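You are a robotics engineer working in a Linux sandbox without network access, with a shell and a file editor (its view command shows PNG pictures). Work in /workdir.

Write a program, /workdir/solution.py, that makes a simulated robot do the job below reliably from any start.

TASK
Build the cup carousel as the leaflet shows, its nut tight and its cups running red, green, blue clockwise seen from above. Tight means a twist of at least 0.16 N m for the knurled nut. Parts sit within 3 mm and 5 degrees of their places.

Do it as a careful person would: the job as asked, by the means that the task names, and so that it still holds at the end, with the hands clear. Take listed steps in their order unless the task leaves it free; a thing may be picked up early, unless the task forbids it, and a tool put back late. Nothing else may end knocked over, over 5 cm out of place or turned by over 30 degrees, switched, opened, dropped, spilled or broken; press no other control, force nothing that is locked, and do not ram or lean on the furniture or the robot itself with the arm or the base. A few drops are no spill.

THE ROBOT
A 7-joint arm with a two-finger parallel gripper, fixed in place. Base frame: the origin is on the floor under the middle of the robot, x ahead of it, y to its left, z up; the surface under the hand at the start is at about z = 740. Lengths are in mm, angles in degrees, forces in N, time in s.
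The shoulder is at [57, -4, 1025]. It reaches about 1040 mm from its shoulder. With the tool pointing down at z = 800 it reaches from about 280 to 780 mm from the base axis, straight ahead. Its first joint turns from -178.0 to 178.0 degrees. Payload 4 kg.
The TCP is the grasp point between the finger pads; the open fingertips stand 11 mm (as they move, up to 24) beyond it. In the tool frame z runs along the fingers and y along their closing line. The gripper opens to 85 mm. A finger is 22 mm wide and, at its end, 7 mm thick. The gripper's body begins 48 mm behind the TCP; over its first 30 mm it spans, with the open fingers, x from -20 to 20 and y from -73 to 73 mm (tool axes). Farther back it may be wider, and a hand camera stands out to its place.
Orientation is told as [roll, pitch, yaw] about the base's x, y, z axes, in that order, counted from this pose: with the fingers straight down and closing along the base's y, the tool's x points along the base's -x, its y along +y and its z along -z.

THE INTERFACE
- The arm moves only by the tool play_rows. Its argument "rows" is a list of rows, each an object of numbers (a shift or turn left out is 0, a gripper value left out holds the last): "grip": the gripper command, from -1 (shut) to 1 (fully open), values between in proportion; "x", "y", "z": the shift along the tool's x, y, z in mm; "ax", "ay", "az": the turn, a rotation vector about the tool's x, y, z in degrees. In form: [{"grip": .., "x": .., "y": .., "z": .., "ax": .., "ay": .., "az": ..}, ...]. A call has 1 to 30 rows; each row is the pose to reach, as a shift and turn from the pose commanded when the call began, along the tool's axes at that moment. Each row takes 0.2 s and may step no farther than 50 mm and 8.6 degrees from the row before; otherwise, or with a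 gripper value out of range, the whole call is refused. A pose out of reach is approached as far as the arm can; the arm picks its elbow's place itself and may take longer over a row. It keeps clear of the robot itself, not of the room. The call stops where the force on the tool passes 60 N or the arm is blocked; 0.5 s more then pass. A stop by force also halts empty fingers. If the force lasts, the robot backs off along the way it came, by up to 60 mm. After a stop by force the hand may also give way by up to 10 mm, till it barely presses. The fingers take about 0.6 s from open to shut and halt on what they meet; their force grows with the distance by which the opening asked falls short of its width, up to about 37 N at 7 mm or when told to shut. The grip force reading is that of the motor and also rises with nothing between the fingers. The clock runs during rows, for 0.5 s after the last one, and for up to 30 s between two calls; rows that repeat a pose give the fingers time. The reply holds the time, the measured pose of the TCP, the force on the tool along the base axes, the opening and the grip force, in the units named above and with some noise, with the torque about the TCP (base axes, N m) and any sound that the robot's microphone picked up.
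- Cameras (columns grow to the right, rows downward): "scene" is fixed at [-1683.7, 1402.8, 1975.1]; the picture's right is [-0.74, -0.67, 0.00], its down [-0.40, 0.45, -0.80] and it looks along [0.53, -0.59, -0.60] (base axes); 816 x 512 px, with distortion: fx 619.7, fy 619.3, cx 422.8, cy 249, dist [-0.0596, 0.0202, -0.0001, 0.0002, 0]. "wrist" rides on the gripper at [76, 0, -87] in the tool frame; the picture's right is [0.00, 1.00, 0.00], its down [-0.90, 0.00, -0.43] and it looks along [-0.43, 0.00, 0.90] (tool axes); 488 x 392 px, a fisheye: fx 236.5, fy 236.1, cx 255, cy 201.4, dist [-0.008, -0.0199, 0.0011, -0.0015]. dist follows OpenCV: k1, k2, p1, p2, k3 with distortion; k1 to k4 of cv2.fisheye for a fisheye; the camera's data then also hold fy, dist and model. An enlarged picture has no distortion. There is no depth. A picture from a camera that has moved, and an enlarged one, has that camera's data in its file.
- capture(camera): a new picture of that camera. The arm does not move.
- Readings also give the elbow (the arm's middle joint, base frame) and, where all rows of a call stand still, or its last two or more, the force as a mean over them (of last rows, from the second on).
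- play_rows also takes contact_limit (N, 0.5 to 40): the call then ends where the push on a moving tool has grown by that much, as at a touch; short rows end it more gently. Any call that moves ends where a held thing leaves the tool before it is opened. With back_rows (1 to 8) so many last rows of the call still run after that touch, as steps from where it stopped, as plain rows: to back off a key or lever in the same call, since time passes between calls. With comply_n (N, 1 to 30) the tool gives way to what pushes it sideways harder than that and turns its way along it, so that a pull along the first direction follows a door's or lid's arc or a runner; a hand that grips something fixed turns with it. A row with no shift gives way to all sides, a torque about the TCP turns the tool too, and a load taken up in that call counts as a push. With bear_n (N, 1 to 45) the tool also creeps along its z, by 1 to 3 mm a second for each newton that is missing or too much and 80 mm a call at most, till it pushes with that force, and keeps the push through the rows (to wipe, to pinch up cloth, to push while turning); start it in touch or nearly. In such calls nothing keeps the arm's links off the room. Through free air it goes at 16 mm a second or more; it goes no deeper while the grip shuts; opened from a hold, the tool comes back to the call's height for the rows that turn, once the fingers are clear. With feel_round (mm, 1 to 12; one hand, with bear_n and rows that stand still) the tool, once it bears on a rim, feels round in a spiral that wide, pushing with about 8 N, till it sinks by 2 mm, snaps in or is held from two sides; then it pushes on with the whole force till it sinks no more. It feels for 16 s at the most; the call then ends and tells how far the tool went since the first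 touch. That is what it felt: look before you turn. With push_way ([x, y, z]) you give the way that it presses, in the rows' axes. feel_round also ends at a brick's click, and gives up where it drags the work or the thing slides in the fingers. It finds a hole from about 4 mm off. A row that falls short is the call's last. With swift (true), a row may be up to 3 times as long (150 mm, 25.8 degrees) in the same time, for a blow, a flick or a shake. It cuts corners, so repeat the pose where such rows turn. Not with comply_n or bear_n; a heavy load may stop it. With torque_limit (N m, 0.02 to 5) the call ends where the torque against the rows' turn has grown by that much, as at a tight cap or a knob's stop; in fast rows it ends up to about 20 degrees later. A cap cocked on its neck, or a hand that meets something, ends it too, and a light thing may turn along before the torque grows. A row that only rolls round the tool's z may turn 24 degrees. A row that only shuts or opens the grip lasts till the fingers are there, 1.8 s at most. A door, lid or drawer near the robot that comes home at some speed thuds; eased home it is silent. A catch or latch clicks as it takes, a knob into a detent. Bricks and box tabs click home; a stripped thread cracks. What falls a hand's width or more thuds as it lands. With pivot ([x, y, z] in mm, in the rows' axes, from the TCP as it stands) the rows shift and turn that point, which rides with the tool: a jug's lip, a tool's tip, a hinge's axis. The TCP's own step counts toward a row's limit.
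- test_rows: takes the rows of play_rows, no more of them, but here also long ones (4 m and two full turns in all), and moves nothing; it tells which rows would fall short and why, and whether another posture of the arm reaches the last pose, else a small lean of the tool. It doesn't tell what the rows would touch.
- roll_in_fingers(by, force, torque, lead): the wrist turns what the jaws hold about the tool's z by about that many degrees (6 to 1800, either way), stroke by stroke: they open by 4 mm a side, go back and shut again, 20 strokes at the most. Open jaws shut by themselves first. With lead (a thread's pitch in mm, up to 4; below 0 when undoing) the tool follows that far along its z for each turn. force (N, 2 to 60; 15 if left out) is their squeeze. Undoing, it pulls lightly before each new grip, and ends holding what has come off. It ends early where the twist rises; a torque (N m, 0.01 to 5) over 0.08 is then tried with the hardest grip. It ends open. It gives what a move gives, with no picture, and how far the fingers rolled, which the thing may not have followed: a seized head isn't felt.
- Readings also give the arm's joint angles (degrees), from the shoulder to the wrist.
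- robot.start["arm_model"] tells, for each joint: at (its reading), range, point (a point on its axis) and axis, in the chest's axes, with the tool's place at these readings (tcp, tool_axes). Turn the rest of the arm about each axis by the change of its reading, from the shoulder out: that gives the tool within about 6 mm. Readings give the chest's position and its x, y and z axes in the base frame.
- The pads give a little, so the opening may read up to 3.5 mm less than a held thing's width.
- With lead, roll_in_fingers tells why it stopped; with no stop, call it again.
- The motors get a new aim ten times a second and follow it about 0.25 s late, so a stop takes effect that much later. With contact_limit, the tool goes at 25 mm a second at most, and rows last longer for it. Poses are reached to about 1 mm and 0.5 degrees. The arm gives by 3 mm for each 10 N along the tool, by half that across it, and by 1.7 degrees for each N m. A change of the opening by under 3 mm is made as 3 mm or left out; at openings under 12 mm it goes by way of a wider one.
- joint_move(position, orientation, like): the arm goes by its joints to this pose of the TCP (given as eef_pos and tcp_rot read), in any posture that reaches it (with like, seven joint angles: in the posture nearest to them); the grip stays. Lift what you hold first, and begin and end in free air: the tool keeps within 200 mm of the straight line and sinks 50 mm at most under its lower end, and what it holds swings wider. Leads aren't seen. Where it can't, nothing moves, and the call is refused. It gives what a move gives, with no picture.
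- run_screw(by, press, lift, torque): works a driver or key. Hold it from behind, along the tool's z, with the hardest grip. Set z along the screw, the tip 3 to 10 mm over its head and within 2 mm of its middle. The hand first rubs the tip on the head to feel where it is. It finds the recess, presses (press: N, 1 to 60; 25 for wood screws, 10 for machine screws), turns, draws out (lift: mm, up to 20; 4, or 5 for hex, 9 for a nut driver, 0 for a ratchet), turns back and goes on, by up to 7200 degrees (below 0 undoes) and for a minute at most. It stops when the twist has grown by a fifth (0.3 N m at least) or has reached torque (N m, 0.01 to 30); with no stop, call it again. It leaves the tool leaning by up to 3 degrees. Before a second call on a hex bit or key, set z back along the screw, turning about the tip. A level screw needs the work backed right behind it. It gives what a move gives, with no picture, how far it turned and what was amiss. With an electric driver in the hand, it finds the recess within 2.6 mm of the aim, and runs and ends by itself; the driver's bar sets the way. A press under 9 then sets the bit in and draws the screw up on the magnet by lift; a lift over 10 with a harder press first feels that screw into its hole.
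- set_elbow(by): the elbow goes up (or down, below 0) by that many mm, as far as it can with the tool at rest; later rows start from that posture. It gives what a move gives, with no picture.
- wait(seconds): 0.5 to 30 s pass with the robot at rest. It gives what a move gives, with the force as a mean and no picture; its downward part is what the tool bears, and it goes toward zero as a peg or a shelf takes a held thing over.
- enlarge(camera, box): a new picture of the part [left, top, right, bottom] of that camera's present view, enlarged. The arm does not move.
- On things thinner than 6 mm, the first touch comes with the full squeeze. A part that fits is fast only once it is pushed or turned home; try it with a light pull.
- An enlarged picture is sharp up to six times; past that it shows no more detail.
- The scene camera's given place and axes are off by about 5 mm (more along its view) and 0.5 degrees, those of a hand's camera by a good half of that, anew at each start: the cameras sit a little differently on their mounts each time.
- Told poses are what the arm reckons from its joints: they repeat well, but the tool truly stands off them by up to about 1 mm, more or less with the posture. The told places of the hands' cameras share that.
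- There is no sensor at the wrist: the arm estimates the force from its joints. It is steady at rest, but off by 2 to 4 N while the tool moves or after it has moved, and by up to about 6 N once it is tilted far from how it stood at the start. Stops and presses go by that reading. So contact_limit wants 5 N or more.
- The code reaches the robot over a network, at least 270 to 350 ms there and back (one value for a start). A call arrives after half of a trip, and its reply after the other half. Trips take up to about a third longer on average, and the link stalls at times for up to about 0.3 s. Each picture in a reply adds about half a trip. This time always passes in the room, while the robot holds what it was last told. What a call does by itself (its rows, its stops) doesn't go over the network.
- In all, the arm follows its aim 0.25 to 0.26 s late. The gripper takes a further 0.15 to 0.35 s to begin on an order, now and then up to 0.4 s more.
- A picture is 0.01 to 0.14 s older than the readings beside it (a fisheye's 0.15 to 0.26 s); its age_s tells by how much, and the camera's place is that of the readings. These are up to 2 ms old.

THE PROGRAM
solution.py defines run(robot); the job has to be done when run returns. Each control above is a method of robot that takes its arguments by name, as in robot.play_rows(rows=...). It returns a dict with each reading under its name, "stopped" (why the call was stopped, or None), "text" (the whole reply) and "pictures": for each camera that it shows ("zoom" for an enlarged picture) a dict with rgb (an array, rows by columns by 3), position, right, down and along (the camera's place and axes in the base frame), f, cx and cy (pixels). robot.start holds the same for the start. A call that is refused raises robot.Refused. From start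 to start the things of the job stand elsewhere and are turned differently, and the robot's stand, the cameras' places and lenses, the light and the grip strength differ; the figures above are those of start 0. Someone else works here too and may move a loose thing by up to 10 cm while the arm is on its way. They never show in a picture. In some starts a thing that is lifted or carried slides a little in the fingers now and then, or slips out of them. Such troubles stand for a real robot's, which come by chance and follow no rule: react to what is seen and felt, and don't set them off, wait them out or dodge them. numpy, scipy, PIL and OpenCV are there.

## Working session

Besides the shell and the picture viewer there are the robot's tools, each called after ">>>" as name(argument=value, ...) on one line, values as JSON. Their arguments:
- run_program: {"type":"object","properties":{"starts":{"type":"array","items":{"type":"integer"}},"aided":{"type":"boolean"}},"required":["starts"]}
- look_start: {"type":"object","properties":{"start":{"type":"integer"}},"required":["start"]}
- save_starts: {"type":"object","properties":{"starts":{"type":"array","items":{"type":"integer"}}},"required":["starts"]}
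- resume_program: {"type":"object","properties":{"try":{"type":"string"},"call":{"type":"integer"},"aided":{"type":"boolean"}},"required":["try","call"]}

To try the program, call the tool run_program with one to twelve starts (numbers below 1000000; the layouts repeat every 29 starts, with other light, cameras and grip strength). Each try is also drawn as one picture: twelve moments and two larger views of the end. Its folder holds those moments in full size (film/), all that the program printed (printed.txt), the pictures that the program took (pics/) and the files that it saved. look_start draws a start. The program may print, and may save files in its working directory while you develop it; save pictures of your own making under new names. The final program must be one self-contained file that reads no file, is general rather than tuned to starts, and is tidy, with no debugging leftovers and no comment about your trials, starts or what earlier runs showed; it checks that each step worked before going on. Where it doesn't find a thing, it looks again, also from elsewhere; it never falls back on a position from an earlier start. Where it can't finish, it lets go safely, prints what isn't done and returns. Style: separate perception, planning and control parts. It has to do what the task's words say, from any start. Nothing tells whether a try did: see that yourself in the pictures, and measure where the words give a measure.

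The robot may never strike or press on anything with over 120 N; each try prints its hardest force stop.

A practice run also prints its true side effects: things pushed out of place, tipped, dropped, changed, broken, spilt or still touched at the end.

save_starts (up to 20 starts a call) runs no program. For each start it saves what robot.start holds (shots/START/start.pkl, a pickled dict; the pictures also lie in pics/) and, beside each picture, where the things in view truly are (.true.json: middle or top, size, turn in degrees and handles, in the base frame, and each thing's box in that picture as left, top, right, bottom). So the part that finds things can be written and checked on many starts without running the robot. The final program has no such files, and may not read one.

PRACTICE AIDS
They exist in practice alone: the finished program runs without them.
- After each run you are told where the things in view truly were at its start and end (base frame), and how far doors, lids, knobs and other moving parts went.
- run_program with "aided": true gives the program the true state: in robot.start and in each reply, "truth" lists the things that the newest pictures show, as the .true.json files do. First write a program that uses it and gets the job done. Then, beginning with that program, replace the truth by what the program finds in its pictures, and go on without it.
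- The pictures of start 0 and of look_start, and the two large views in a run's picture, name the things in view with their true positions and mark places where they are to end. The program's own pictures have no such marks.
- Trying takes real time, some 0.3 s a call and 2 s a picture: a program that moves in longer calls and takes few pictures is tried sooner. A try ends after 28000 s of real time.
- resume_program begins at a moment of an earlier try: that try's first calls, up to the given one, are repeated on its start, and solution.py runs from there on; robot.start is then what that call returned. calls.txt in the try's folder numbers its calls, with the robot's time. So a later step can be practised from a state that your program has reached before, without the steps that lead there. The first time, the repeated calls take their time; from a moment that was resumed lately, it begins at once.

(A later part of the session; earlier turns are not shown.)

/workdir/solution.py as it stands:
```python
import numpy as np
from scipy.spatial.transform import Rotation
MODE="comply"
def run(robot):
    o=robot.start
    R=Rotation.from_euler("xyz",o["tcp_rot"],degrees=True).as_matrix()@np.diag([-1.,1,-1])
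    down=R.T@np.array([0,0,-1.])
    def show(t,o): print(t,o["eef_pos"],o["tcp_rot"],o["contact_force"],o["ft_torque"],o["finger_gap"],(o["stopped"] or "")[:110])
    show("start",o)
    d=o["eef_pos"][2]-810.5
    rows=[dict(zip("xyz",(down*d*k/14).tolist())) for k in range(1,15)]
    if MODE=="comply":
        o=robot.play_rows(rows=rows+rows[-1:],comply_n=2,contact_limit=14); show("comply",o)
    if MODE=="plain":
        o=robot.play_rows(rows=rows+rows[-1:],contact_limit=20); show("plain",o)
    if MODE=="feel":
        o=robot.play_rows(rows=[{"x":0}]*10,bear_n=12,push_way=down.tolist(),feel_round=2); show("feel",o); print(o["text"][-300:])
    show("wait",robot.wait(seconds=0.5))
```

>>> resume_program(try="020_start1019", call=195)

```text
start 1019: the program ran to its end; ended at 415 s after 2 calls; force stops 0; side effects: carousel table is still touched; picture: runs/022_start1019/film.png
truly, at the start (base frame, mm): carousel base middle [488.0, 556.0, 775.0], turned 133.0 degrees; ball cage middle [363.0, 665.0, 748.0], turned 41.0 degrees; bearing ball middle [186.0, 595.0, 761.0], turned -45.0 degrees; bearing ball middle [216.0, 565.0, 761.0], turned -45.0 degrees; bearing ball middle [245.0, 535.0, 761.0], turned -45.0 degrees; bearing ball middle [216.0, 624.0, 761.0], turned -45.0 degrees; bearing ball middle [245.0, 594.0, 761.0], turned -45.0 degrees; bearing ball middle [275.0, 565.0, 761.0], turned -45.0 degrees; turntable middle [603.0, 317.0, 752.0], turned -146.0 degrees; sorting cup middle [330.0, 441.0, 762.0], turned 121.0 degrees; sorting cup middle [466.0, 236.0, 762.0], turned -125.0 degrees; sorting cup middle [294.0, 361.0, 762.0], turned 178.0 degrees; knurled nut middle [570.0, 470.0, 748.0], turned -138.0 degrees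; ball rest middle [231.0, 580.0, 747.0], turned -45.0 degrees; white plug middle [87.0, 710.0, 747.0], turned -45.0 degrees; blue plug middle [53.0, 746.0, 747.0], turned -45.0 degrees
truly, at the end (base frame, mm): carousel base middle [488.0, 556.0, 775.0], turned 133.0 degrees; turntable middle [489.0, 556.0, 789.0], turned -126.0 degrees; sorting cup middle [330.0, 441.0, 762.0], turned 121.0 degrees; sorting cup middle [466.0, 236.0, 762.0], turned -125.0 degrees; sorting cup middle [294.0, 361.0, 762.0], turned 178.0 degrees; knurled nut middle [570.0, 470.0, 748.0], turned -138.0 degrees; leaflet middle [717.0, 649.0, 873.0], turned -55.0 degrees; ball rest middle [232.0, 581.0, 747.0], turned -45.0 degrees; white plug middle [87.0, 710.0, 747.0], turned -45.0 degrees
start [488.0, 555.9, 849.2] [0.3, 15.2, -127.4] [2.2, -0.2, -2.3] [0.16, 0.49, -0.05] 32.7 
comply [487.8, 555.4, 813.4] [0.8, 16.7, -126.8] [1.6, -2.2, -0.4] [0.32, 0.49, 0.01] 32.4 
wait [487.7, 555.4, 813.4] [0.8, 16.7, -126.8] [2.0, -1.8, 0.3] [0.33, 0.5, 0.01] 32.4
```

>>> resume_program(try="020_start1014", call=191)

```text
start 1014: the program ran to its end; ended at 426 s after 2 calls; force stops 0; side effects: carousel table is still touched; picture: runs/023_start1014/film.png
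truly, at the start (base frame, mm): carousel base middle [533.0, 445.0, 775.0], turned -41.0 degrees; ball cage middle [423.0, 606.0, 748.0], turned -33.0 degrees; bearing ball middle [208.0, 509.0, 761.0], turned -35.0 degrees; bearing ball middle [243.0, 485.0, 761.0], turned -35.0 degrees; bearing ball middle [277.0, 461.0, 761.0], turned -35.0 degrees; bearing ball middle [233.0, 544.0, 761.0], turned -35.0 degrees; bearing ball middle [267.0, 519.0, 761.0], turned -35.0 degrees; bearing ball middle [301.0, 495.0, 761.0], turned -35.0 degrees; turntable middle [716.0, 264.0, 752.0], turned -146.0 degrees; sorting cup middle [520.0, 285.0, 762.0], turned 15.0 degrees; sorting cup middle [417.0, 299.0, 762.0], turned 73.0 degrees; sorting cup middle [386.0, 385.0, 762.0], turned -132.0 degrees; knurled nut middle [304.0, 344.0, 748.0], turned -3.0 degrees
truly, at the end (base frame, mm): carousel base middle [533.0, 445.0, 775.0], turned -41.0 degrees; ball cage middle [533.0, 446.0, 768.0], turned -49.0 degrees; turntable middle [533.0, 445.0, 789.0], turned -124.0 degrees; sorting cup middle [520.0, 285.0, 762.0], turned 15.0 degrees; sorting cup middle [417.0, 299.0, 762.0], turned 73.0 degrees; sorting cup middle [386.0, 385.0, 762.0], turned -132.0 degrees; knurled nut middle [304.0, 344.0, 748.0], turned -3.0 degrees; leaflet middle [678.0, 644.0, 873.0], turned -40.0 degrees; ball rest middle [256.0, 503.0, 747.0], turned -36.0 degrees
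start [533.2, 446.3, 849.2] [-0.5, 14.4, -137.1] [-0.9, 1.8, -4.7] [-0.26, -0.36, -0.22] 33.7 
comply [531.9, 445.4, 813.6] [-0.7, 15.9, -136.7] [-0.4, 3.1, -0.1] [-0.18, -0.49, -0.12] 33.7 
wait [531.9, 445.4, 813.6] [-0.7, 15.9, -136.7] [-0.2, 3.5, 0.1] [-0.19, -0.5, -0.13] 33.7
```

```bash
cd /workdir && ls && wc -l src/*.py && cat build.sh && cat src/1_model.py
```

```text
build.sh
dev
pics
runs
shots
solution.py
src
start0
  203 src/1_model.py
  515 src/2_perception.py
  297 src/3_planning.py
  159 src/4_control.py
  601 src/5_job.py
 1775 total
#!/bin/bash
cd /workdir
if [ "$1" = final ]; then cat src/[1-9]*.py > solution.py
else (cat src/[1-9]*.py; echo; python3 -c "print('_PLAN_SRC =', repr(open('dev/plan_${1:-none}.py').read()))"; cat dev/debug.py) > solution.py; fi
python3 -c "import ast;ast.parse(open('solution.py').read())" && wc -l solution.py
"""Builds the cup carousel: cage, six balls, turntable, knurled nut, three cups.

The file has five parts: models of the things and the hand, perception, planning,
control, and the job that ties them together. Lengths are in mm, angles in degrees.
"""
from collections import Counter
from dataclasses import dataclass, replace
from itertools import product

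import cv2
import numpy as np
from scipy.ndimage import gaussian_filter1d
from scipy.optimize import least_squares
from scipy.spatial.transform import Rotation

# ======================================================================================
# Models
# ======================================================================================

TABLE_Z = 740.0
UP = np.array([0.0, 0.0, 1.0])


class Trouble(Exception):
    """A step went wrong in a way that another attempt may mend."""


class Blocked(Trouble):
    """The arm did not get where it was sent."""


class GiveUp(Exception):
    """The job cannot be finished."""


def turn(vector):
    """Rotation matrix of a rotation vector in degrees."""
    return Rotation.from_rotvec(vector, degrees=True).as_matrix()


def turn_vector(matrix):
    return Rotation.from_matrix(matrix).as_rotvec(degrees=True)


def turn_onto(a, b):
    """The smallest rotation that takes the unit vector a to b."""
    axis = np.cross(a, b) + [1e-12, 0, 0]
    size = np.linalg.norm(axis)
    return turn(axis / size * np.degrees(np.arctan2(size, a @ b)))


def unit(vectors):
    return vectors / np.linalg.norm(vectors, axis=-1, keepdims=True)


def level(angle):
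    """Level unit vector(s) at an angle from the x axis."""
    angle = np.radians(angle)
    return np.stack([np.cos(angle), np.sin(angle), np.zeros_like(angle)], -1)


def bearing(vector):
    return float(np.degrees(np.arctan2(vector[1], vector[0])))


def wrap(angle, period=360.0):
    return (angle + period / 2) % period - period / 2


def apart(a, b):
    """Level distance between points."""
    return np.linalg.norm(np.asarray(a)[..., :2] - np.asarray(b)[..., :2], axis=-1)


class Pose:
    """A rigid placement: position p and rotation matrix R."""

    def __init__(self, p, R=None):
        self.p = np.array(p, float)
        self.R = np.eye(3) if R is None else R

    def __matmul__(self, other):
        return Pose(self.apply(other.p), self.R @ other.R)

    def inverse(self):
        return Pose(-self.R.T @ self.p, self.R.T)

    def apply(self, points):
        return np.asarray(points) @ self.R.T + self.p

    def shifted(self, by):
        return Pose(self.p + by, self.R)

    def nudged(self, change):
        """Shifted by change[:3] and turned on the spot by change[3:], in outer axes."""
        return Pose(self.p + change[:3], turn(change[3:]) @ self.R)

    @property
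    def axis(self):
        return self.R[:, 2]

    @property
    def lean(self):
        """Angle between the z axis and straight up."""
        return float(np.degrees(np.arccos(np.clip(self.axis[2], -1, 1))))


@dataclass(frozen=True)
class Ring:
    """A circular edge in a part's own frame, whose origin is the middle of its underside."""
    radius: float
    z: float
    x: float = 0.0
    y: float = 0.0


@dataclass(frozen=True)
class Part:
    name: str
    cue: str            # the way it stands out from the table, see View.cue
    radius: float
    near_edge: float    # height of its outline on the side that faces the camera
    far_edge: float     # and on the side that faces away
    solids: tuple       # (radius, height) of the cylinders that enclose it
    rings: tuple        # edges about its axis
    grip_width: float
    grip_low: float     # the fingertips go no lower than this
    sockets: tuple = ()  # holes or pockets, counter-clockwise

    @property
    def height(self):
        return max(height for _, height in self.solids)


def socket_circle(count, pitch_radius, radius, z):
    middles = pitch_radius * level(np.arange(count) * 360 / count)
    return tuple(Ring(radius, z, x, y) for x, y, _ in middles)


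RACE, BASE_RIM = Ring(55.6, 16.3), Ring(71.75, 13.7)
BASE = Part("base", "dark", 72, 0, 14, ((72, 17), (9, 70)), (RACE, BASE_RIM), 16, 30)
CAGE = Part("ball cage", "yellow", 58.7, 0, 5.3, ((59, 5.5), (15, 15.5)),
            (Ring(58.55, 5.3), Ring(14.5, 15.3), Ring(9.13, 15.1)), 30, 7.0,
            socket_circle(6, 41.7, 10.55, 4.8))
TURNTABLE = Part("turntable", "light", 84, 9, 9, ((84, 9), (17, 23.5)),
                 (Ring(83.8, 8.9), Ring(16.92, 22.7), Ring(8.23, 22.6)), 34, 10.8,
                 socket_circle(3, 55.9, 20.55, 8.0))
NUT = Part("nut", "dark", 14.7, 0, 16, ((15, 16),),
           (Ring(14.5, 15.9), Ring(5.15, 15.9), Ring(4.33, 15.0)), 29.5, 4.0)
CUPS = tuple(Part(colour + " cup", colour, 20, 0, 44, ((20, 45),),
                  (Ring(19.86, 44.3), Ring(16.84, 44.3)), 40, 22.0)
             for colour in ("red", "green", "blue"))
BALL = Part("ball", "grey", 10, 10, 10, ((10, 20),), (Ring(10, 0),), 20, 6.0)
# A ball's rim mirrors what it lies on; this is the grey patch that is left in its middle.
BALL_GLEAM = replace(BALL, radius=8.4, near_edge=12.5, far_edge=12.5)
REST = Part("ball rest", "wood", 77, 0, 14, ((77, 14), (60, 31)), (), 0, 0)

# Heights of the parts' feet above the table in the finished carousel.
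SEAT = {BASE: 0.0, CAGE: 20.0, BALL: 17.0, TURNTABLE: 37.0, NUT: 62.0, **dict.fromkeys(CUPS, 40.7)}
STUD_TOP = 70.0
BALL_ON_REST = 11.0
THREAD_PITCH = 1.25


def turned_over(part, pose):
    """The pose that fills the same space with the part's ends swapped."""
    return Pose(pose.apply(part.height * UP), turn_onto(UP, -pose.axis))


def on_table(pose):
    return pose.lean < 4 and abs(pose.p[2] - TABLE_Z) < 3


FULLY_OPEN = 85.0
FINGER_HALF_WIDTH = 11.0
FINGERS_DOWN = np.diag([-1.0, 1.0, -1.0])


def tip_reach(gap):
    """How far the fingertips stand beyond the TCP; they swing on a parallel linkage."""
    sine = gap / 114.0 - 0.098
    return 57.0 * np.sqrt(1 - sine ** 2) - 32.7


def in_hand_outline(y, z, gap):
    """Whether these points of the tool's y-z plane (y from its middle) lie on the hand or just beside it."""
    tip, half = tip_reach(gap), gap / 2
    inner = np.interp(z, [-40, tip - 30], [min(12.0, half - 2), half - 2])
    outer = half + np.interp(tip - z, [18, 34, 48], [11, 22, 50])
    return (z < -40) | ((z < tip + 3) & (y > inner) & (y < outer))


def hand_points(gap):
    """Points on the outside of the hand, in the tool frame."""
    tip, half = tip_reach(gap), gap / 2
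    slabs = [(tip, 11, half, half + 7), (tip - 18, 11, half, half + 9),
             (tip - 36, 14, half, half + 20), (tip - 50, 20, 0, half + 30),
             (-45, 20, 0, 73), (-80, 38, 0, 66), (-115, 40, 0, 40), (-160, 47, 0, 47)]
    points = [(x, side * y, z) for z, depth, inner, outer in slabs
              for x in np.linspace(-depth, depth, 5) for side in (-1, 1)
              for y in np.linspace(inner, outer, 2 + int((outer - inner) / 14))]
    points += [(x, y, z) for x in (55, 78, 100) for y in (-25, 0, 25) for z in (-68, -105)]
    return np.array(points, float)
```

```bash
cd /workdir && cat src/2_perception.py
```

```text
# ======================================================================================
# Perception
# ======================================================================================

CUE_CONTRAST = {"dark": 0.22, "light": 0.08, "yellow": 0.10, "red": 0.12, "green": 0.08,
                "blue": 0.10, "grey": 0.04}


def camera_pose(picture):
    u, _, vt = np.linalg.svd(np.c_[picture["right"], picture["down"], picture["along"]])
    return Pose(picture["position"], u @ vt)


class WristCamera:
    """The lens, the camera's told place on the hand, and what has been learnt about it."""

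    def __init__(self, picture, tool):
        self.lens = picture
        self.on_tool = tool.inverse() @ camera_pose(picture)
        self.correction = np.zeros(6)
        self.white = np.ones(3, np.float32)

    def box_around(self, tool, points):
        """The box in the fisheye picture that holds these points."""
        q = (tool @ self.on_tool).inverse().apply(points)
        off_axis = np.hypot(q[:, 0], q[:, 1]) + 1e-9
        angle = np.minimum(np.arctan2(off_axis, q[:, 2]), np.radians(50))
        angle = angle * (1 + sum(k * angle ** (2 * i + 2) for i, k in enumerate(self.lens["dist"])))
        pixels = q[:, :2] * (self.lens["f"] * angle / off_axis)[:, None]
        pixels += self.lens["cx"], self.lens["cy"]
        size = np.array(self.lens["rgb"].shape[1::-1])
        low = np.clip(pixels.min(0) - 2, 0, size - 40)
        high = np.clip(pixels.max(0) + 2, low + 40, size)
        trim = np.maximum(high - low - 1.15 * self.lens["f"], 0) / 2
        low, high = low + trim, high - trim
        return [int(v) for v in (*low, *high)]


class View:
    """An enlarged (and so undistorted) wrist picture with its geometry."""

    def __init__(self, picture, camera, gap):
        self.picture, self.camera, self.gap = picture, camera, gap
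        self.rgb = cv2.GaussianBlur(picture["rgb"].astype(np.float32), (0, 0), 0.6)
        self.told = camera_pose(picture)
        self.tool = self.told @ camera.on_tool.inverse()
        self.covers, self.smooth_regions = [], None
        self.correct(camera.correction)
        slope = np.linalg.norm(self.rgb[1:-1, 2:] - self.rgb[1:-1, :-2], axis=2) / 2
        self.grain = max(0.3, float(np.median(slope)))

    def correct(self, correction):
        self.eye = self.told @ Pose(correction[:3], turn(correction[3:]))
        return self

    def project(self, points):
        q = (points - self.eye.p) @ self.eye.R
        middle = self.picture["cx"], self.picture["cy"]
        return q[..., :2] * (self.picture["f"] / np.maximum(q[..., 2:], 1.0)) + middle

    @property
    def middle(self):
        """The point on the table in the middle of the picture."""
        offset = np.array(self.rgb.shape[1::-1]) / 2 - [self.picture["cx"], self.picture["cy"]]
        ray = self.eye.R @ np.r_[offset, self.picture["f"]]
        return self.eye.p + ray * (TABLE_Z - self.eye.p[2]) / ray[2]

    def mm_per_pixel(self, points):
        return (points - self.eye.p) @ self.eye.axis / self.picture["f"]

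    def read(self, image, pixels):
        flat = pixels.reshape(-1, 2).astype(np.float32)
        flat = np.pad(flat, ((0, 1024 - len(flat) % 1024), (0, 0))).reshape(-1, 1024, 2)
        values = cv2.remap(image, flat, None, cv2.INTER_LINEAR, borderMode=cv2.BORDER_REPLICATE)
        values = values.reshape(-1, *image.shape[2:])[:pixels.size // 2]
        return values.reshape(*pixels.shape[:-1], *image.shape[2:])

    def sample(self, image, points):
        return self.read(image, self.project(points))

    def cover(self, part, pose):
        """Notes a part that hides what lies behind it, as a stack of discs."""
        self.covers += [(pose.shifted(height * pose.axis), part.radius + 2)
                        for height in np.arange(0, part.far_edge + 1, 8)]

    def sees(self, points):
        """Which points are in the picture and hidden by neither the hand nor a cover."""
        pixels = self.project(points)
        seen = ((pixels > 2) & (pixels < np.array(self.rgb.shape[1::-1]) - 3)).all(-1)
        into_tool = self.tool.inverse()
        eye = into_tool.apply(self.eye.p)
        ray = into_tool.apply(points) - eye
        for x in (13.0, -13.0):
            share = (x - eye[0]) / np.minimum(ray[..., 0], -1e-6)
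            y, z = eye[1] + share * ray[..., 1], eye[2] + share * ray[..., 2]
            seen &= ~((share < 1) & in_hand_outline(np.abs(y), z, self.gap))
        for pose, radius in self.covers:
            ray = points - self.eye.p
            share = (pose.p - self.eye.p) @ pose.axis / (ray @ pose.axis)
            crossing = self.eye.p + share[..., None] * ray
            seen &= (share > 1) | (np.linalg.norm(crossing - pose.p, axis=-1) > radius)
        return seen

    def cue(self, name):
        """A picture in which things of this look are bright and the table is not."""
        r, g, b = np.moveaxis(self.rgb / self.camera.white, -1, 0)
        total = r + g + b + 30
        cues = {"light": lambda: np.log(total), "dark": lambda: -np.log(total),
                "red": lambda: (r - g - 2 * np.abs(g - b)) / total,
                "green": lambda: (g - np.maximum(r, b)) / total,
                "blue": lambda: (b - np.maximum(r, g)) / total,
                "yellow": lambda: (np.minimum(r, g) - b) / total,
                "wood": lambda: np.minimum(r - g, g - b) / total,
                "grey": lambda: (np.minimum(np.minimum(r, g), b) - np.maximum(np.maximum(r, g), b)) / total}
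        return cues[name]().astype(np.float32)


def level_grid(middle, half, step):
    ticks = np.arange(-half, half + step / 2, step)
    x, y = np.meshgrid(ticks, ticks)
    return np.stack([x, y, np.zeros_like(x)], -1) + middle


def outline_scores(view, cue, part, feet, margin):
    """For an upright part at each of these places: how much of its outline shows, 0 to 1."""
    out = level(np.arange(0.0, 360, 10))
    rim = feet[:, None] + part.radius * out
    faces_camera = ((view.eye.p - rim) * out).sum(-1) > 0
    rim[..., 2] += np.where(faces_camera, part.near_edge, part.far_edge)
    step = view.sample(cue, rim - margin * out) - view.sample(cue, rim + margin * out)
    seen = view.sees(rim + margin * out)
    votes = np.clip(step / CUE_CONTRAST[part.cue], -0.5, 1) * seen
    return votes.sum(1) / np.maximum(seen.sum(1), 0.6 * len(out))


def has_colour_of(view, part, foot):
    """Tells parts of like outline apart by the colour of their top."""
    points = foot + 0.87 * part.radius * level(np.arange(0.0, 360, 15)) + part.far_edge * UP
    if part.cue in ("dark", "light", "grey"):
        return np.median(view.sample(view.cue("grey"), points)) > -0.11
    return np.median(view.sample(view.cue(part.cue), points)) > CUE_CONTRAST[part.cue] * 1.2


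def search(view, part, middle, half, least=None):
    """Places near `middle`, at its height, where the part may stand: [(score, foot)], best first."""
    cue, step = view.cue(part.cue), np.clip(part.radius / 12, 2.0, 4.5)
    least = least or (0.75 if part.cue in ("dark", "light", "grey") else 0.5)
    feet = level_grid(middle, half, step).reshape(-1, 3)
    feet = feet[view.sees(feet + part.far_edge * UP + 0.6 * part.radius * view.tool.R[:, 0])]
    out = level(np.arange(0.0, 360, 60))
    tops = feet + part.far_edge * UP
    inner = view.sample(cue, tops[:, None] + 0.87 * part.radius * out)
    outer = view.sample(cue, tops[:, None] + (1.15 * part.radius + 4) * out)
    feet = feet[(inner - outer > 0.4 * CUE_CONTRAST[part.cue]).sum(1) >= 3]
    found = []
    scores = outline_scores(view, cue, part, feet, step) if len(feet) else np.zeros(0)
    while len(feet) and scores.max() > least - 0.1 and len(found) < 12:
        best = feet[scores.argmax()]
        near = level_grid(best, 1.5 * step, step / 4).reshape(-1, 3)
        margin = max(1.2, part.radius / 35, 1.3 * view.mm_per_pixel(best))
        fine = outline_scores(view, cue, part, near, margin) + outline_scores(view, cue, part, near, step)
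        foot = near[fine > fine.max() - 0.03].mean(0)
        if fine.max() / 2 > least and has_colour_of(view, part, foot):
            found.append((fine.max() / 2, foot))
        keep = apart(feet, best) > part.radius
        feet, scores = feet[keep], scores[keep]
    return sorted(found, key=lambda item: -item[0])


def shows_wood(view, points):
    return ((view.sample(view.cue("wood"), points) > 0.05) & (view.sample(view.cue("yellow"), points) < 0.2)
            & view.sees(points))


def search_rest(view, part, middle, half):
    """Places where a wooden board of the ball rest's size lies: [(score, foot)]."""
    grid = level_grid(middle + part.far_edge * UP, half, 2.0)
    wood = cv2.morphologyEx(shows_wood(view, grid).astype(np.uint8), cv2.MORPH_OPEN, np.ones((3, 3)))
    found = []
    for contour in cv2.findContours(wood, cv2.RETR_EXTERNAL, cv2.CHAIN_APPROX_SIMPLE)[0]:
        (u, v), sides, _ = cv2.minAreaRect(contour)
        short, long = 2 * min(sides), 2 * max(sides)
        if 75 < short < 108 and 115 < long < 152:
            fill = 4 * cv2.contourArea(cv2.convexHull(contour)) / (short * long)
            if fill > 0.85:
                score = fill - abs(long - 130) / 200
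                found.append((score, grid[0, 0] + [2 * u, 2 * v, -part.far_edge]))
    return sorted(found, key=lambda item: -item[0])


def ring_points(rings):
    """Points on the rings and the rings' directions there."""
    points, tangents = [], []
    for ring in rings:
        angles = np.linspace(0, 360, int(np.clip(2.5 * ring.radius, 36, 120)), endpoint=False)
        points.append(ring.radius * level(angles) + [ring.x, ring.y, ring.z])
        tangents.append(level(angles + 90))
    return np.vstack(points), np.vstack(tangents)


class EdgeMatch:
    """The picture's edges that lie within `width` of a model's rings."""

    def __init__(self, view, rings, pose, width):
        points, tangents = ring_points(rings)
        seen = view.sees(pose.apply(points))
        self.view, self.points = view, points[seen]
        world = pose.apply(self.points)
        pixels = view.project(world)
        along = view.project(world + 0.1 * tangents[seen] @ pose.R.T) - pixels
        self.normals = along[:, ::-1] * [1, -1] / np.linalg.norm(along, axis=1)[:, None]
        self.scale = view.mm_per_pixel(world)
        self.pixels, self.strong = pixels, np.zeros(len(pixels), bool)
        if len(pixels):
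            self.pixels, self.strong = self._nearest_edges(pixels, width / np.median(self.scale))

    def _nearest_edges(self, pixels, width):
        reach = max(width, 2.0)
        offsets = np.arange(-np.ceil(reach) - 2, np.ceil(reach) + 2.1, 0.5)
        profile = self.view.read(self.view.rgb, pixels[:, None] + offsets[:, None] * self.normals[:, None])
        slope = 2 * np.linalg.norm(gaussian_filter1d(profile, 1.2, axis=1, order=1, mode="nearest"), axis=2)
        before, here, after = slope[:, :-2], slope[:, 1:-1], slope[:, 2:]
        offsets = offsets[1:-1]
        peak = (here > before) & (here >= after) & (np.abs(offsets) <= reach)
        merit = peak * np.sqrt(here) * np.exp(-0.8 * (offsets / reach) ** 2)
        at = np.arange(len(pixels)), merit.argmax(1)
        bend = np.minimum(before[at] - 2 * here[at] + after[at], -1e-6)
        shift = offsets[at[1]] + 0.25 * np.clip((before[at] - after[at]) / bend, -1, 1)
        return pixels + shift[:, None] * self.normals, peak[at] & (here[at] > 2.2 * self.view.grain)

    def misfit(self, pose):
        """Distance of each strong edge from the model at this pose, in mm."""
        miss = ((self.view.project(pose.apply(self.points)) - self.pixels) * self.normals).sum(1)
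        return (miss * self.scale)[self.strong]

    def borne_out(self, pose):
        """How many of the model's visible points have an edge of the picture on them."""
        return int((np.abs(self.misfit(pose)) < np.maximum(0.35, 0.8 * self.scale[self.strong])).sum())


SLIDING = np.array([1, 1, 0, 0, 0, 0], bool)
SHIFTING = np.array([1, 1, 1, 0, 0, 0], bool)
SLIDING_TURNING = np.array([1, 1, 0, 0, 0, 1], bool)
FLOATING = np.array([1, 1, 1, 1, 1, 0], bool)


def fit(views, rings, guess, freedom=SLIDING, widths=(2.0, 1.2, 0.7), anchors=1):
    """Moves the model until its rings lie on the pictures' edges: (pose, share of them that do).

    Each anchor is a weak pull toward the guess, for the directions that the edges leave open.
    """
    change = np.zeros(6)

    def residuals(free, matches):
        change[freedom] = free
        pose = guess.nudged(change)
        return np.concatenate([match.misfit(pose) for match in matches] + [0.04 * free] * anchors)

    for width in widths:
        matches = [EdgeMatch(view, rings, guess.nudged(change), width) for view in views]
        if sum(match.strong.sum() for match in matches) < 8:
            return guess, 0.0
        change[freedom] = least_squares(residuals, change[freedom], args=(matches,), loss="cauchy",
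                                        f_scale=0.2 * width, max_nfev=15).x
    pose = guess.nudged(change)
    visible = sum(len(match.points) for match in matches)
    return pose, sum(match.borne_out(pose) for match in matches) / max(visible, 25)


def best_fit(views, rings, guesses, freedom, least, widths=(2.0, 1.2, 0.7)):
    """The best pose that a fit reaches from any of these guesses, or None if all are poor."""
    best = None
    for guess in guesses:
        pose, quality = fit(views, rings, guess, freedom, widths)
        if quality > least:
            best, least = pose, quality
        if quality > 0.85:
            break
    return best


def socket_turn(view, part, pose):
    """The pose turned about its axis so that the model's sockets lie on those in the picture."""
    points, tangents = ring_points(part.sockets)
    across = 1.2 * np.cross(tangents, UP)
    options = [pose @ Pose(np.zeros(3), turn(angle * UP))
               for angle in np.arange(0, 360 / len(part.sockets), 1.0)]

    def contrast(option):
        step = (view.sample(view.rgb, option.apply(points + across))
                - view.sample(view.rgb, option.apply(points - across)))
        seen = view.sees(option.apply(points))
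        return (np.sqrt(np.linalg.norm(step, axis=1)) * seen).sum() / max(seen.sum(), 20)

    return max(options, key=contrast)


def calibrate(views, feet):
    """The camera's mounting error that makes all these views of the base agree, and its foot."""
    state = np.r_[views[0].camera.correction, np.mean(feet, 0)[:2]]
    matches = [EdgeMatch(view, (RACE,), Pose(foot), 1.5) for view, foot in zip(views, feet)]

    def residuals(state):
        pose = Pose([*state[6:], TABLE_Z])
        for view in views:
            view.correct(state[:6])
        mounting = np.tile(state[:6] * [0.02, 0.02, 0.02, 0.25, 0.25, 0.25], 100)
        return np.concatenate([match.misfit(pose) for match in matches] + [mounting])

    state = least_squares(residuals, state, loss="soft_l1").x
    result = least_squares(residuals, state, loss="cauchy", f_scale=0.3)
    return result.x[:6], np.r_[result.x[6:], TABLE_Z], float(np.percentile(np.abs(result.fun[:-600]), 85))


def table_colour(view, base_foot):
    points = base_foot + np.vstack([r * level(np.arange(0.0, 360, 4)) for r in (95, 105, 115)])
    colour = np.median(view.sample(view.rgb, points[view.sees(points)]), axis=0)
    return colour / colour.mean()


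class TableMap:
    """Where the table has been seen: the smooth region that reaches up to the base."""
    STEP, HALF = 3.0, 750.0

    def __init__(self, views, base_foot):
        self.grid = level_grid(base_foot, self.HALF, self.STEP)
        self.known = np.abs(apart(self.grid, base_foot) - 100) < 12
        for _ in range(3):
            self.known = np.any([self.seen_in(view) for view in views], axis=0)

    def seen_in(self, view):
        """The cells in which this view shows bare table."""
        if view.smooth_regions is None:
            image = np.log(cv2.GaussianBlur(view.sample(view.rgb, self.grid), (0, 0), 0.7) + 10)
            slope = np.hypot(*np.gradient(image, axis=(0, 1))).max(-1)
            smooth = ((slope < 0.022) & view.sees(self.grid)).astype(np.uint8)
            smooth = cv2.morphologyEx(smooth, cv2.MORPH_OPEN, np.ones((4, 4)))
            view.smooth_regions = cv2.connectedComponents(smooth, connectivity=4)[1]
        labels = view.smooth_regions
        sizes = np.bincount(labels.ravel())
        overlap = np.bincount(labels[self.known], minlength=len(sizes))
        overlap[0] = 0
        is_table = (overlap > 150) & ((overlap == overlap.max()) | (overlap > 0.7 * sizes))
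        return is_table[labels]

    def add(self, foot, radius):
        self.known |= apart(self.grid, foot) < radius

    def covers(self, points, mask=None):
        cells = np.rint((points[..., :2] - self.grid[0, 0, :2]) / self.STEP).astype(int)
        cells = np.clip(cells, 0, len(self.grid) - 1)
        return (self.known if mask is None else mask)[cells[..., 1], cells[..., 0]]

    def surrounds(self, view, foot, radius):
        """Whether the view shows table round this place; there is none round a printed picture."""
        out, bare = level(np.arange(0.0, 360, 10)), self.seen_in(view)
        hits = [self.covers(foot + (radius + extra) * out, bare) for extra in (12, 22, 32)]
        return np.any(hits, axis=0).mean() > 0.35


def best_place(views, part, table=None, middle=None, half=450):
    """Where the part stands on the table according to these views, or None."""
    finder = search_rest if part is REST else search
    found = [(score, foot) for view in views
             for score, foot in finder(view, part, view.middle if middle is None else middle, half)
             if table is None or table.surrounds(view, foot, part.radius)]
    if not found:
        return None

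    def support(item):
        return item[0] + 0.1 * sum(apart(item[1], other) < 10 for _, other in found)

    return max(found, key=support)[1]


def mouth_evidence(views, pose):
    """Above 0 if a cup at this pose shows a hollow at its top, below 0 if it is closed there."""
    out, top = level(np.arange(0.0, 360, 10)), CUPS[0].far_edge * UP
    rim, inside = pose.apply(top + 18.3 * out), pose.apply(top + 14.5 * out)
    steps = [(view.sample(view.cue("light"), rim) - view.sample(view.cue("light"), inside))[view.sees(rim)]
             for view in views if unit(view.eye.p - pose.apply(top)) @ pose.axis > 0.2]
    return max((np.percentile(step, 70) - 0.25 for step in steps if len(step) > 12), default=0.0)


def locate(view, part, foot, half=12.0, rings=None, freedom=SLIDING):
    """The exact pose of an upright part that stands about at `foot`, or None."""
    shifts = [np.zeros(3), *(2 * level(np.arange(0.0, 360, 90)))]
    guesses = [Pose(rough + shift) for _, rough in search(view, part, foot, half, 0.4)[:2] for shift in shifts]
    pose = best_fit([view], rings or part.rings, guesses, freedom, 0.45)
    return None if pose and part in CUPS and mouth_evidence([view], pose) < 0 else pose


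def locate_balls(view, middle, half):
    """The feet of the balls that lie on wood or brass, at the height of `middle`."""
    return [foot for _, foot in search(view, BALL_GLEAM, middle, half)]


def locate_seated(view, part, foot, slack=2.5):
    """The pose of a part that sits level with its foot there, or None."""
    pose = locate(view, part, foot, 8)
    if pose is None or apart(pose.p, foot) > slack:
        return None
    free, _ = fit([view], part.rings, pose, FLOATING if part.radius > 50 else SHIFTING)
    return pose if free.lean < 3 and abs(free.p[2] - foot[2]) < 3 else None


def locate_sockets(view, part, pose):
    """The disc's pose with the model's holes or pockets on those in the picture, or None."""
    guess = socket_turn(view, part, pose)
    return best_fit([view], part.rings[:1] + part.sockets, [guess], SLIDING_TURNING, 0.3, (3.0, 1.5, 0.7))


def confirm_sockets(view, part, pose):
    """The disc's known pose, touched up from a view that hides most of it; None if it has moved."""
    pose, quality = fit([view], part.rings[:1] + part.sockets, pose, SLIDING_TURNING, anchors=600)
    return pose if quality > (0.42 if part is CAGE else 0.34) else None


def holds_ball(view, hole):
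    """A ball shows sharp reflections and mirrors the brass; an empty hole shows smooth steel."""
    top, sight = hole + CAGE.far_edge * UP, view.eye.p - hole
    patch = level_grid(top + 2.5 * np.r_[sight[:2] / sight[2], 0], 7, 0.5)
    light = view.sample(view.cue("light"), patch)
    sparkle = np.abs(light - cv2.GaussianBlur(light, (0, 0), 3))[apart(patch, patch.mean((0, 1))) < 7].mean()
    near_side = top + 8.7 * level(bearing(sight) + np.arange(-60.0, 61, 10))
    brass = np.median(view.sample(view.cue("yellow"), near_side))
    return (sparkle - 0.068) / 0.04 + (brass - 0.04) / 0.1 > 0


def locate_held(view, part, held):
    """The pose in the tool frame of a part that was gripped at `held` and may have slid, or None."""
    guesses = [(view.tool @ held).shifted(-sag * UP) for sag in (0, 3, 6, 10, 14)]
    pose = best_fit([view], part.rings, guesses, FLOATING, 0.45, (3.0, 1.5, 0.8, 0.5))
    return pose and view.tool.inverse() @ pose


def silhouette_scores(view, cue, part, middles, axes, margin):
    """For a part with its body's middle and its axis as given: how much of its outline shows."""
    radius, height = part.solids[0]
    sight = view.eye.p - middles
    across = unit(np.cross(axes, sight))[:, None]
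    toward = np.cross(across, axes[:, None])
    angles = np.r_[np.arange(0.0, 360, 20), 87, 90, 93, 267, 270, 273]
    cosine, sine = level(angles)[:, :1], level(angles)[:, 1:2]
    ends = -np.sign((axes * sight).sum(1))[:, None, None] * np.clip(12 * cosine, -1, 1) * height / 2
    points = middles[:, None] + radius * (cosine * toward + sine * across) + ends * axes[:, None]
    pixels = view.project(points)
    out = unit(pixels - view.project(middles)[:, None]) * (margin / view.mm_per_pixel(middles))[:, None, None]
    step = view.read(cue, pixels - out) - view.read(cue, pixels + out)
    seen = view.sees(points)
    votes = np.clip(step / CUE_CONTRAST[part.cue], -0.5, 1) * seen
    return votes.sum(1) / np.maximum(seen.sum(1), 0.6 * len(angles))


def locate_fallen(views, part, spot, half=160.0):
    """The pose of a part that lies in any attitude near `spot`, or None.

    Random poses are bred toward those whose outline shows in all views; the edges then decide.
    """
    random, cues = np.random.default_rng(0), [view.cue(part.cue) for view in views]
    radius, height = part.solids[0]
    middles = spot + random.uniform([-half, -half, height / 2], [half, half, 75], (30000, 3))
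    axes = unit(random.normal(size=middles.shape) + (3 if radius > 50 else 0.5) * UP)
    for margin in np.geomspace(max(10, radius / 5), 1.5, 8):
        scores = np.mean([silhouette_scores(view, cue, part, middles, axes, margin)
                          for view, cue in zip(views, cues)], axis=0)
        order = np.argsort(-scores)
        _, firsts = np.unique(np.rint(middles[order] / (margin + 2)), axis=0, return_index=True)
        best = order[np.sort(firsts)[:60]]
        fittest = [(middles[i], axes[i] * np.sign(axes[i, 2])) for i in best[:8] if scores[i] > 0.45]
        spread = margin * random.uniform(0, 0.8, (80 * len(best), 1))
        middles = np.tile(middles[best], (80, 1)) + spread * random.normal(size=(len(spread), 3))
        axes = unit(np.tile(axes[best], (80, 1)) + 1.5 * spread / radius * random.normal(size=middles.shape))
    fittest += [(middle, -axis) for middle, axis in fittest if axis[2] < 0.4]
    guesses = [Pose(middle - height / 2 * axis, turn_onto(UP, axis)) for middle, axis in fittest]
    pose = best_fit(views, part.rings, guesses, FLOATING, 0.35, (4.0, 2.0, 1.2, 0.7))
    if pose and part in CUPS:
        pose = max(pose, turned_over(part, pose), key=lambda option: mouth_evidence(views, option))
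    return pose


class BallMirror:
    """Every ball mirrors the same room, so the balls on the rest show what a stray one looks like."""

    def __init__(self, view, feet):
        rise = np.linspace(-0.3, 1, 140)[:, None]
        self.directions = np.sqrt(1 - rise ** 2) * level(137.5 * np.arange(len(rise))) + rise * UP
        nearness = np.exp((self.directions @ self.directions.T - 1) / 0.2)
        self.detail = np.eye(len(rise)) - nearness / nearness.sum(0)
        self.room = self.mirrored(view, np.array(feet)).mean(0)

    def mirrored(self, view, feet):
        centres = feet[:, None] + BALL.radius * UP
        normals = unit(self.directions + unit(view.eye.p - centres))
        return view.sample(view.cue("light"), centres + BALL.radius * normals) @ self.detail

    def likeness(self, views, feet):
        total, count = np.zeros(len(feet)), np.zeros(len(feet))
        for view in views:
            seen = view.sees(feet + 1.5 * BALL.radius * UP)
            image = self.mirrored(view, feet[seen])
            total[seen] += 2 * (image @ self.room) / ((image * image).sum(1) + self.room @ self.room)
            count += seen
        return total / np.maximum(count, min(2, len(views)))

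    def locate(self, views, middle, half, least, known=()):
        """The foot of the likeliest ball at the height of `middle`, other than the known ones, or None."""
        feet = level_grid(middle, half, 1.5).reshape(-1, 3)
        for other in known:
            feet = feet[apart(feet, other) > 1.4 * BALL.radius]
        feet = level_grid(feet[self.likeness(views, feet).argmax()], 1.5, 0.3).reshape(-1, 3)
        scores = self.likeness(views, feet)
        return feet[scores.argmax()] if scores.max() > least else None
```

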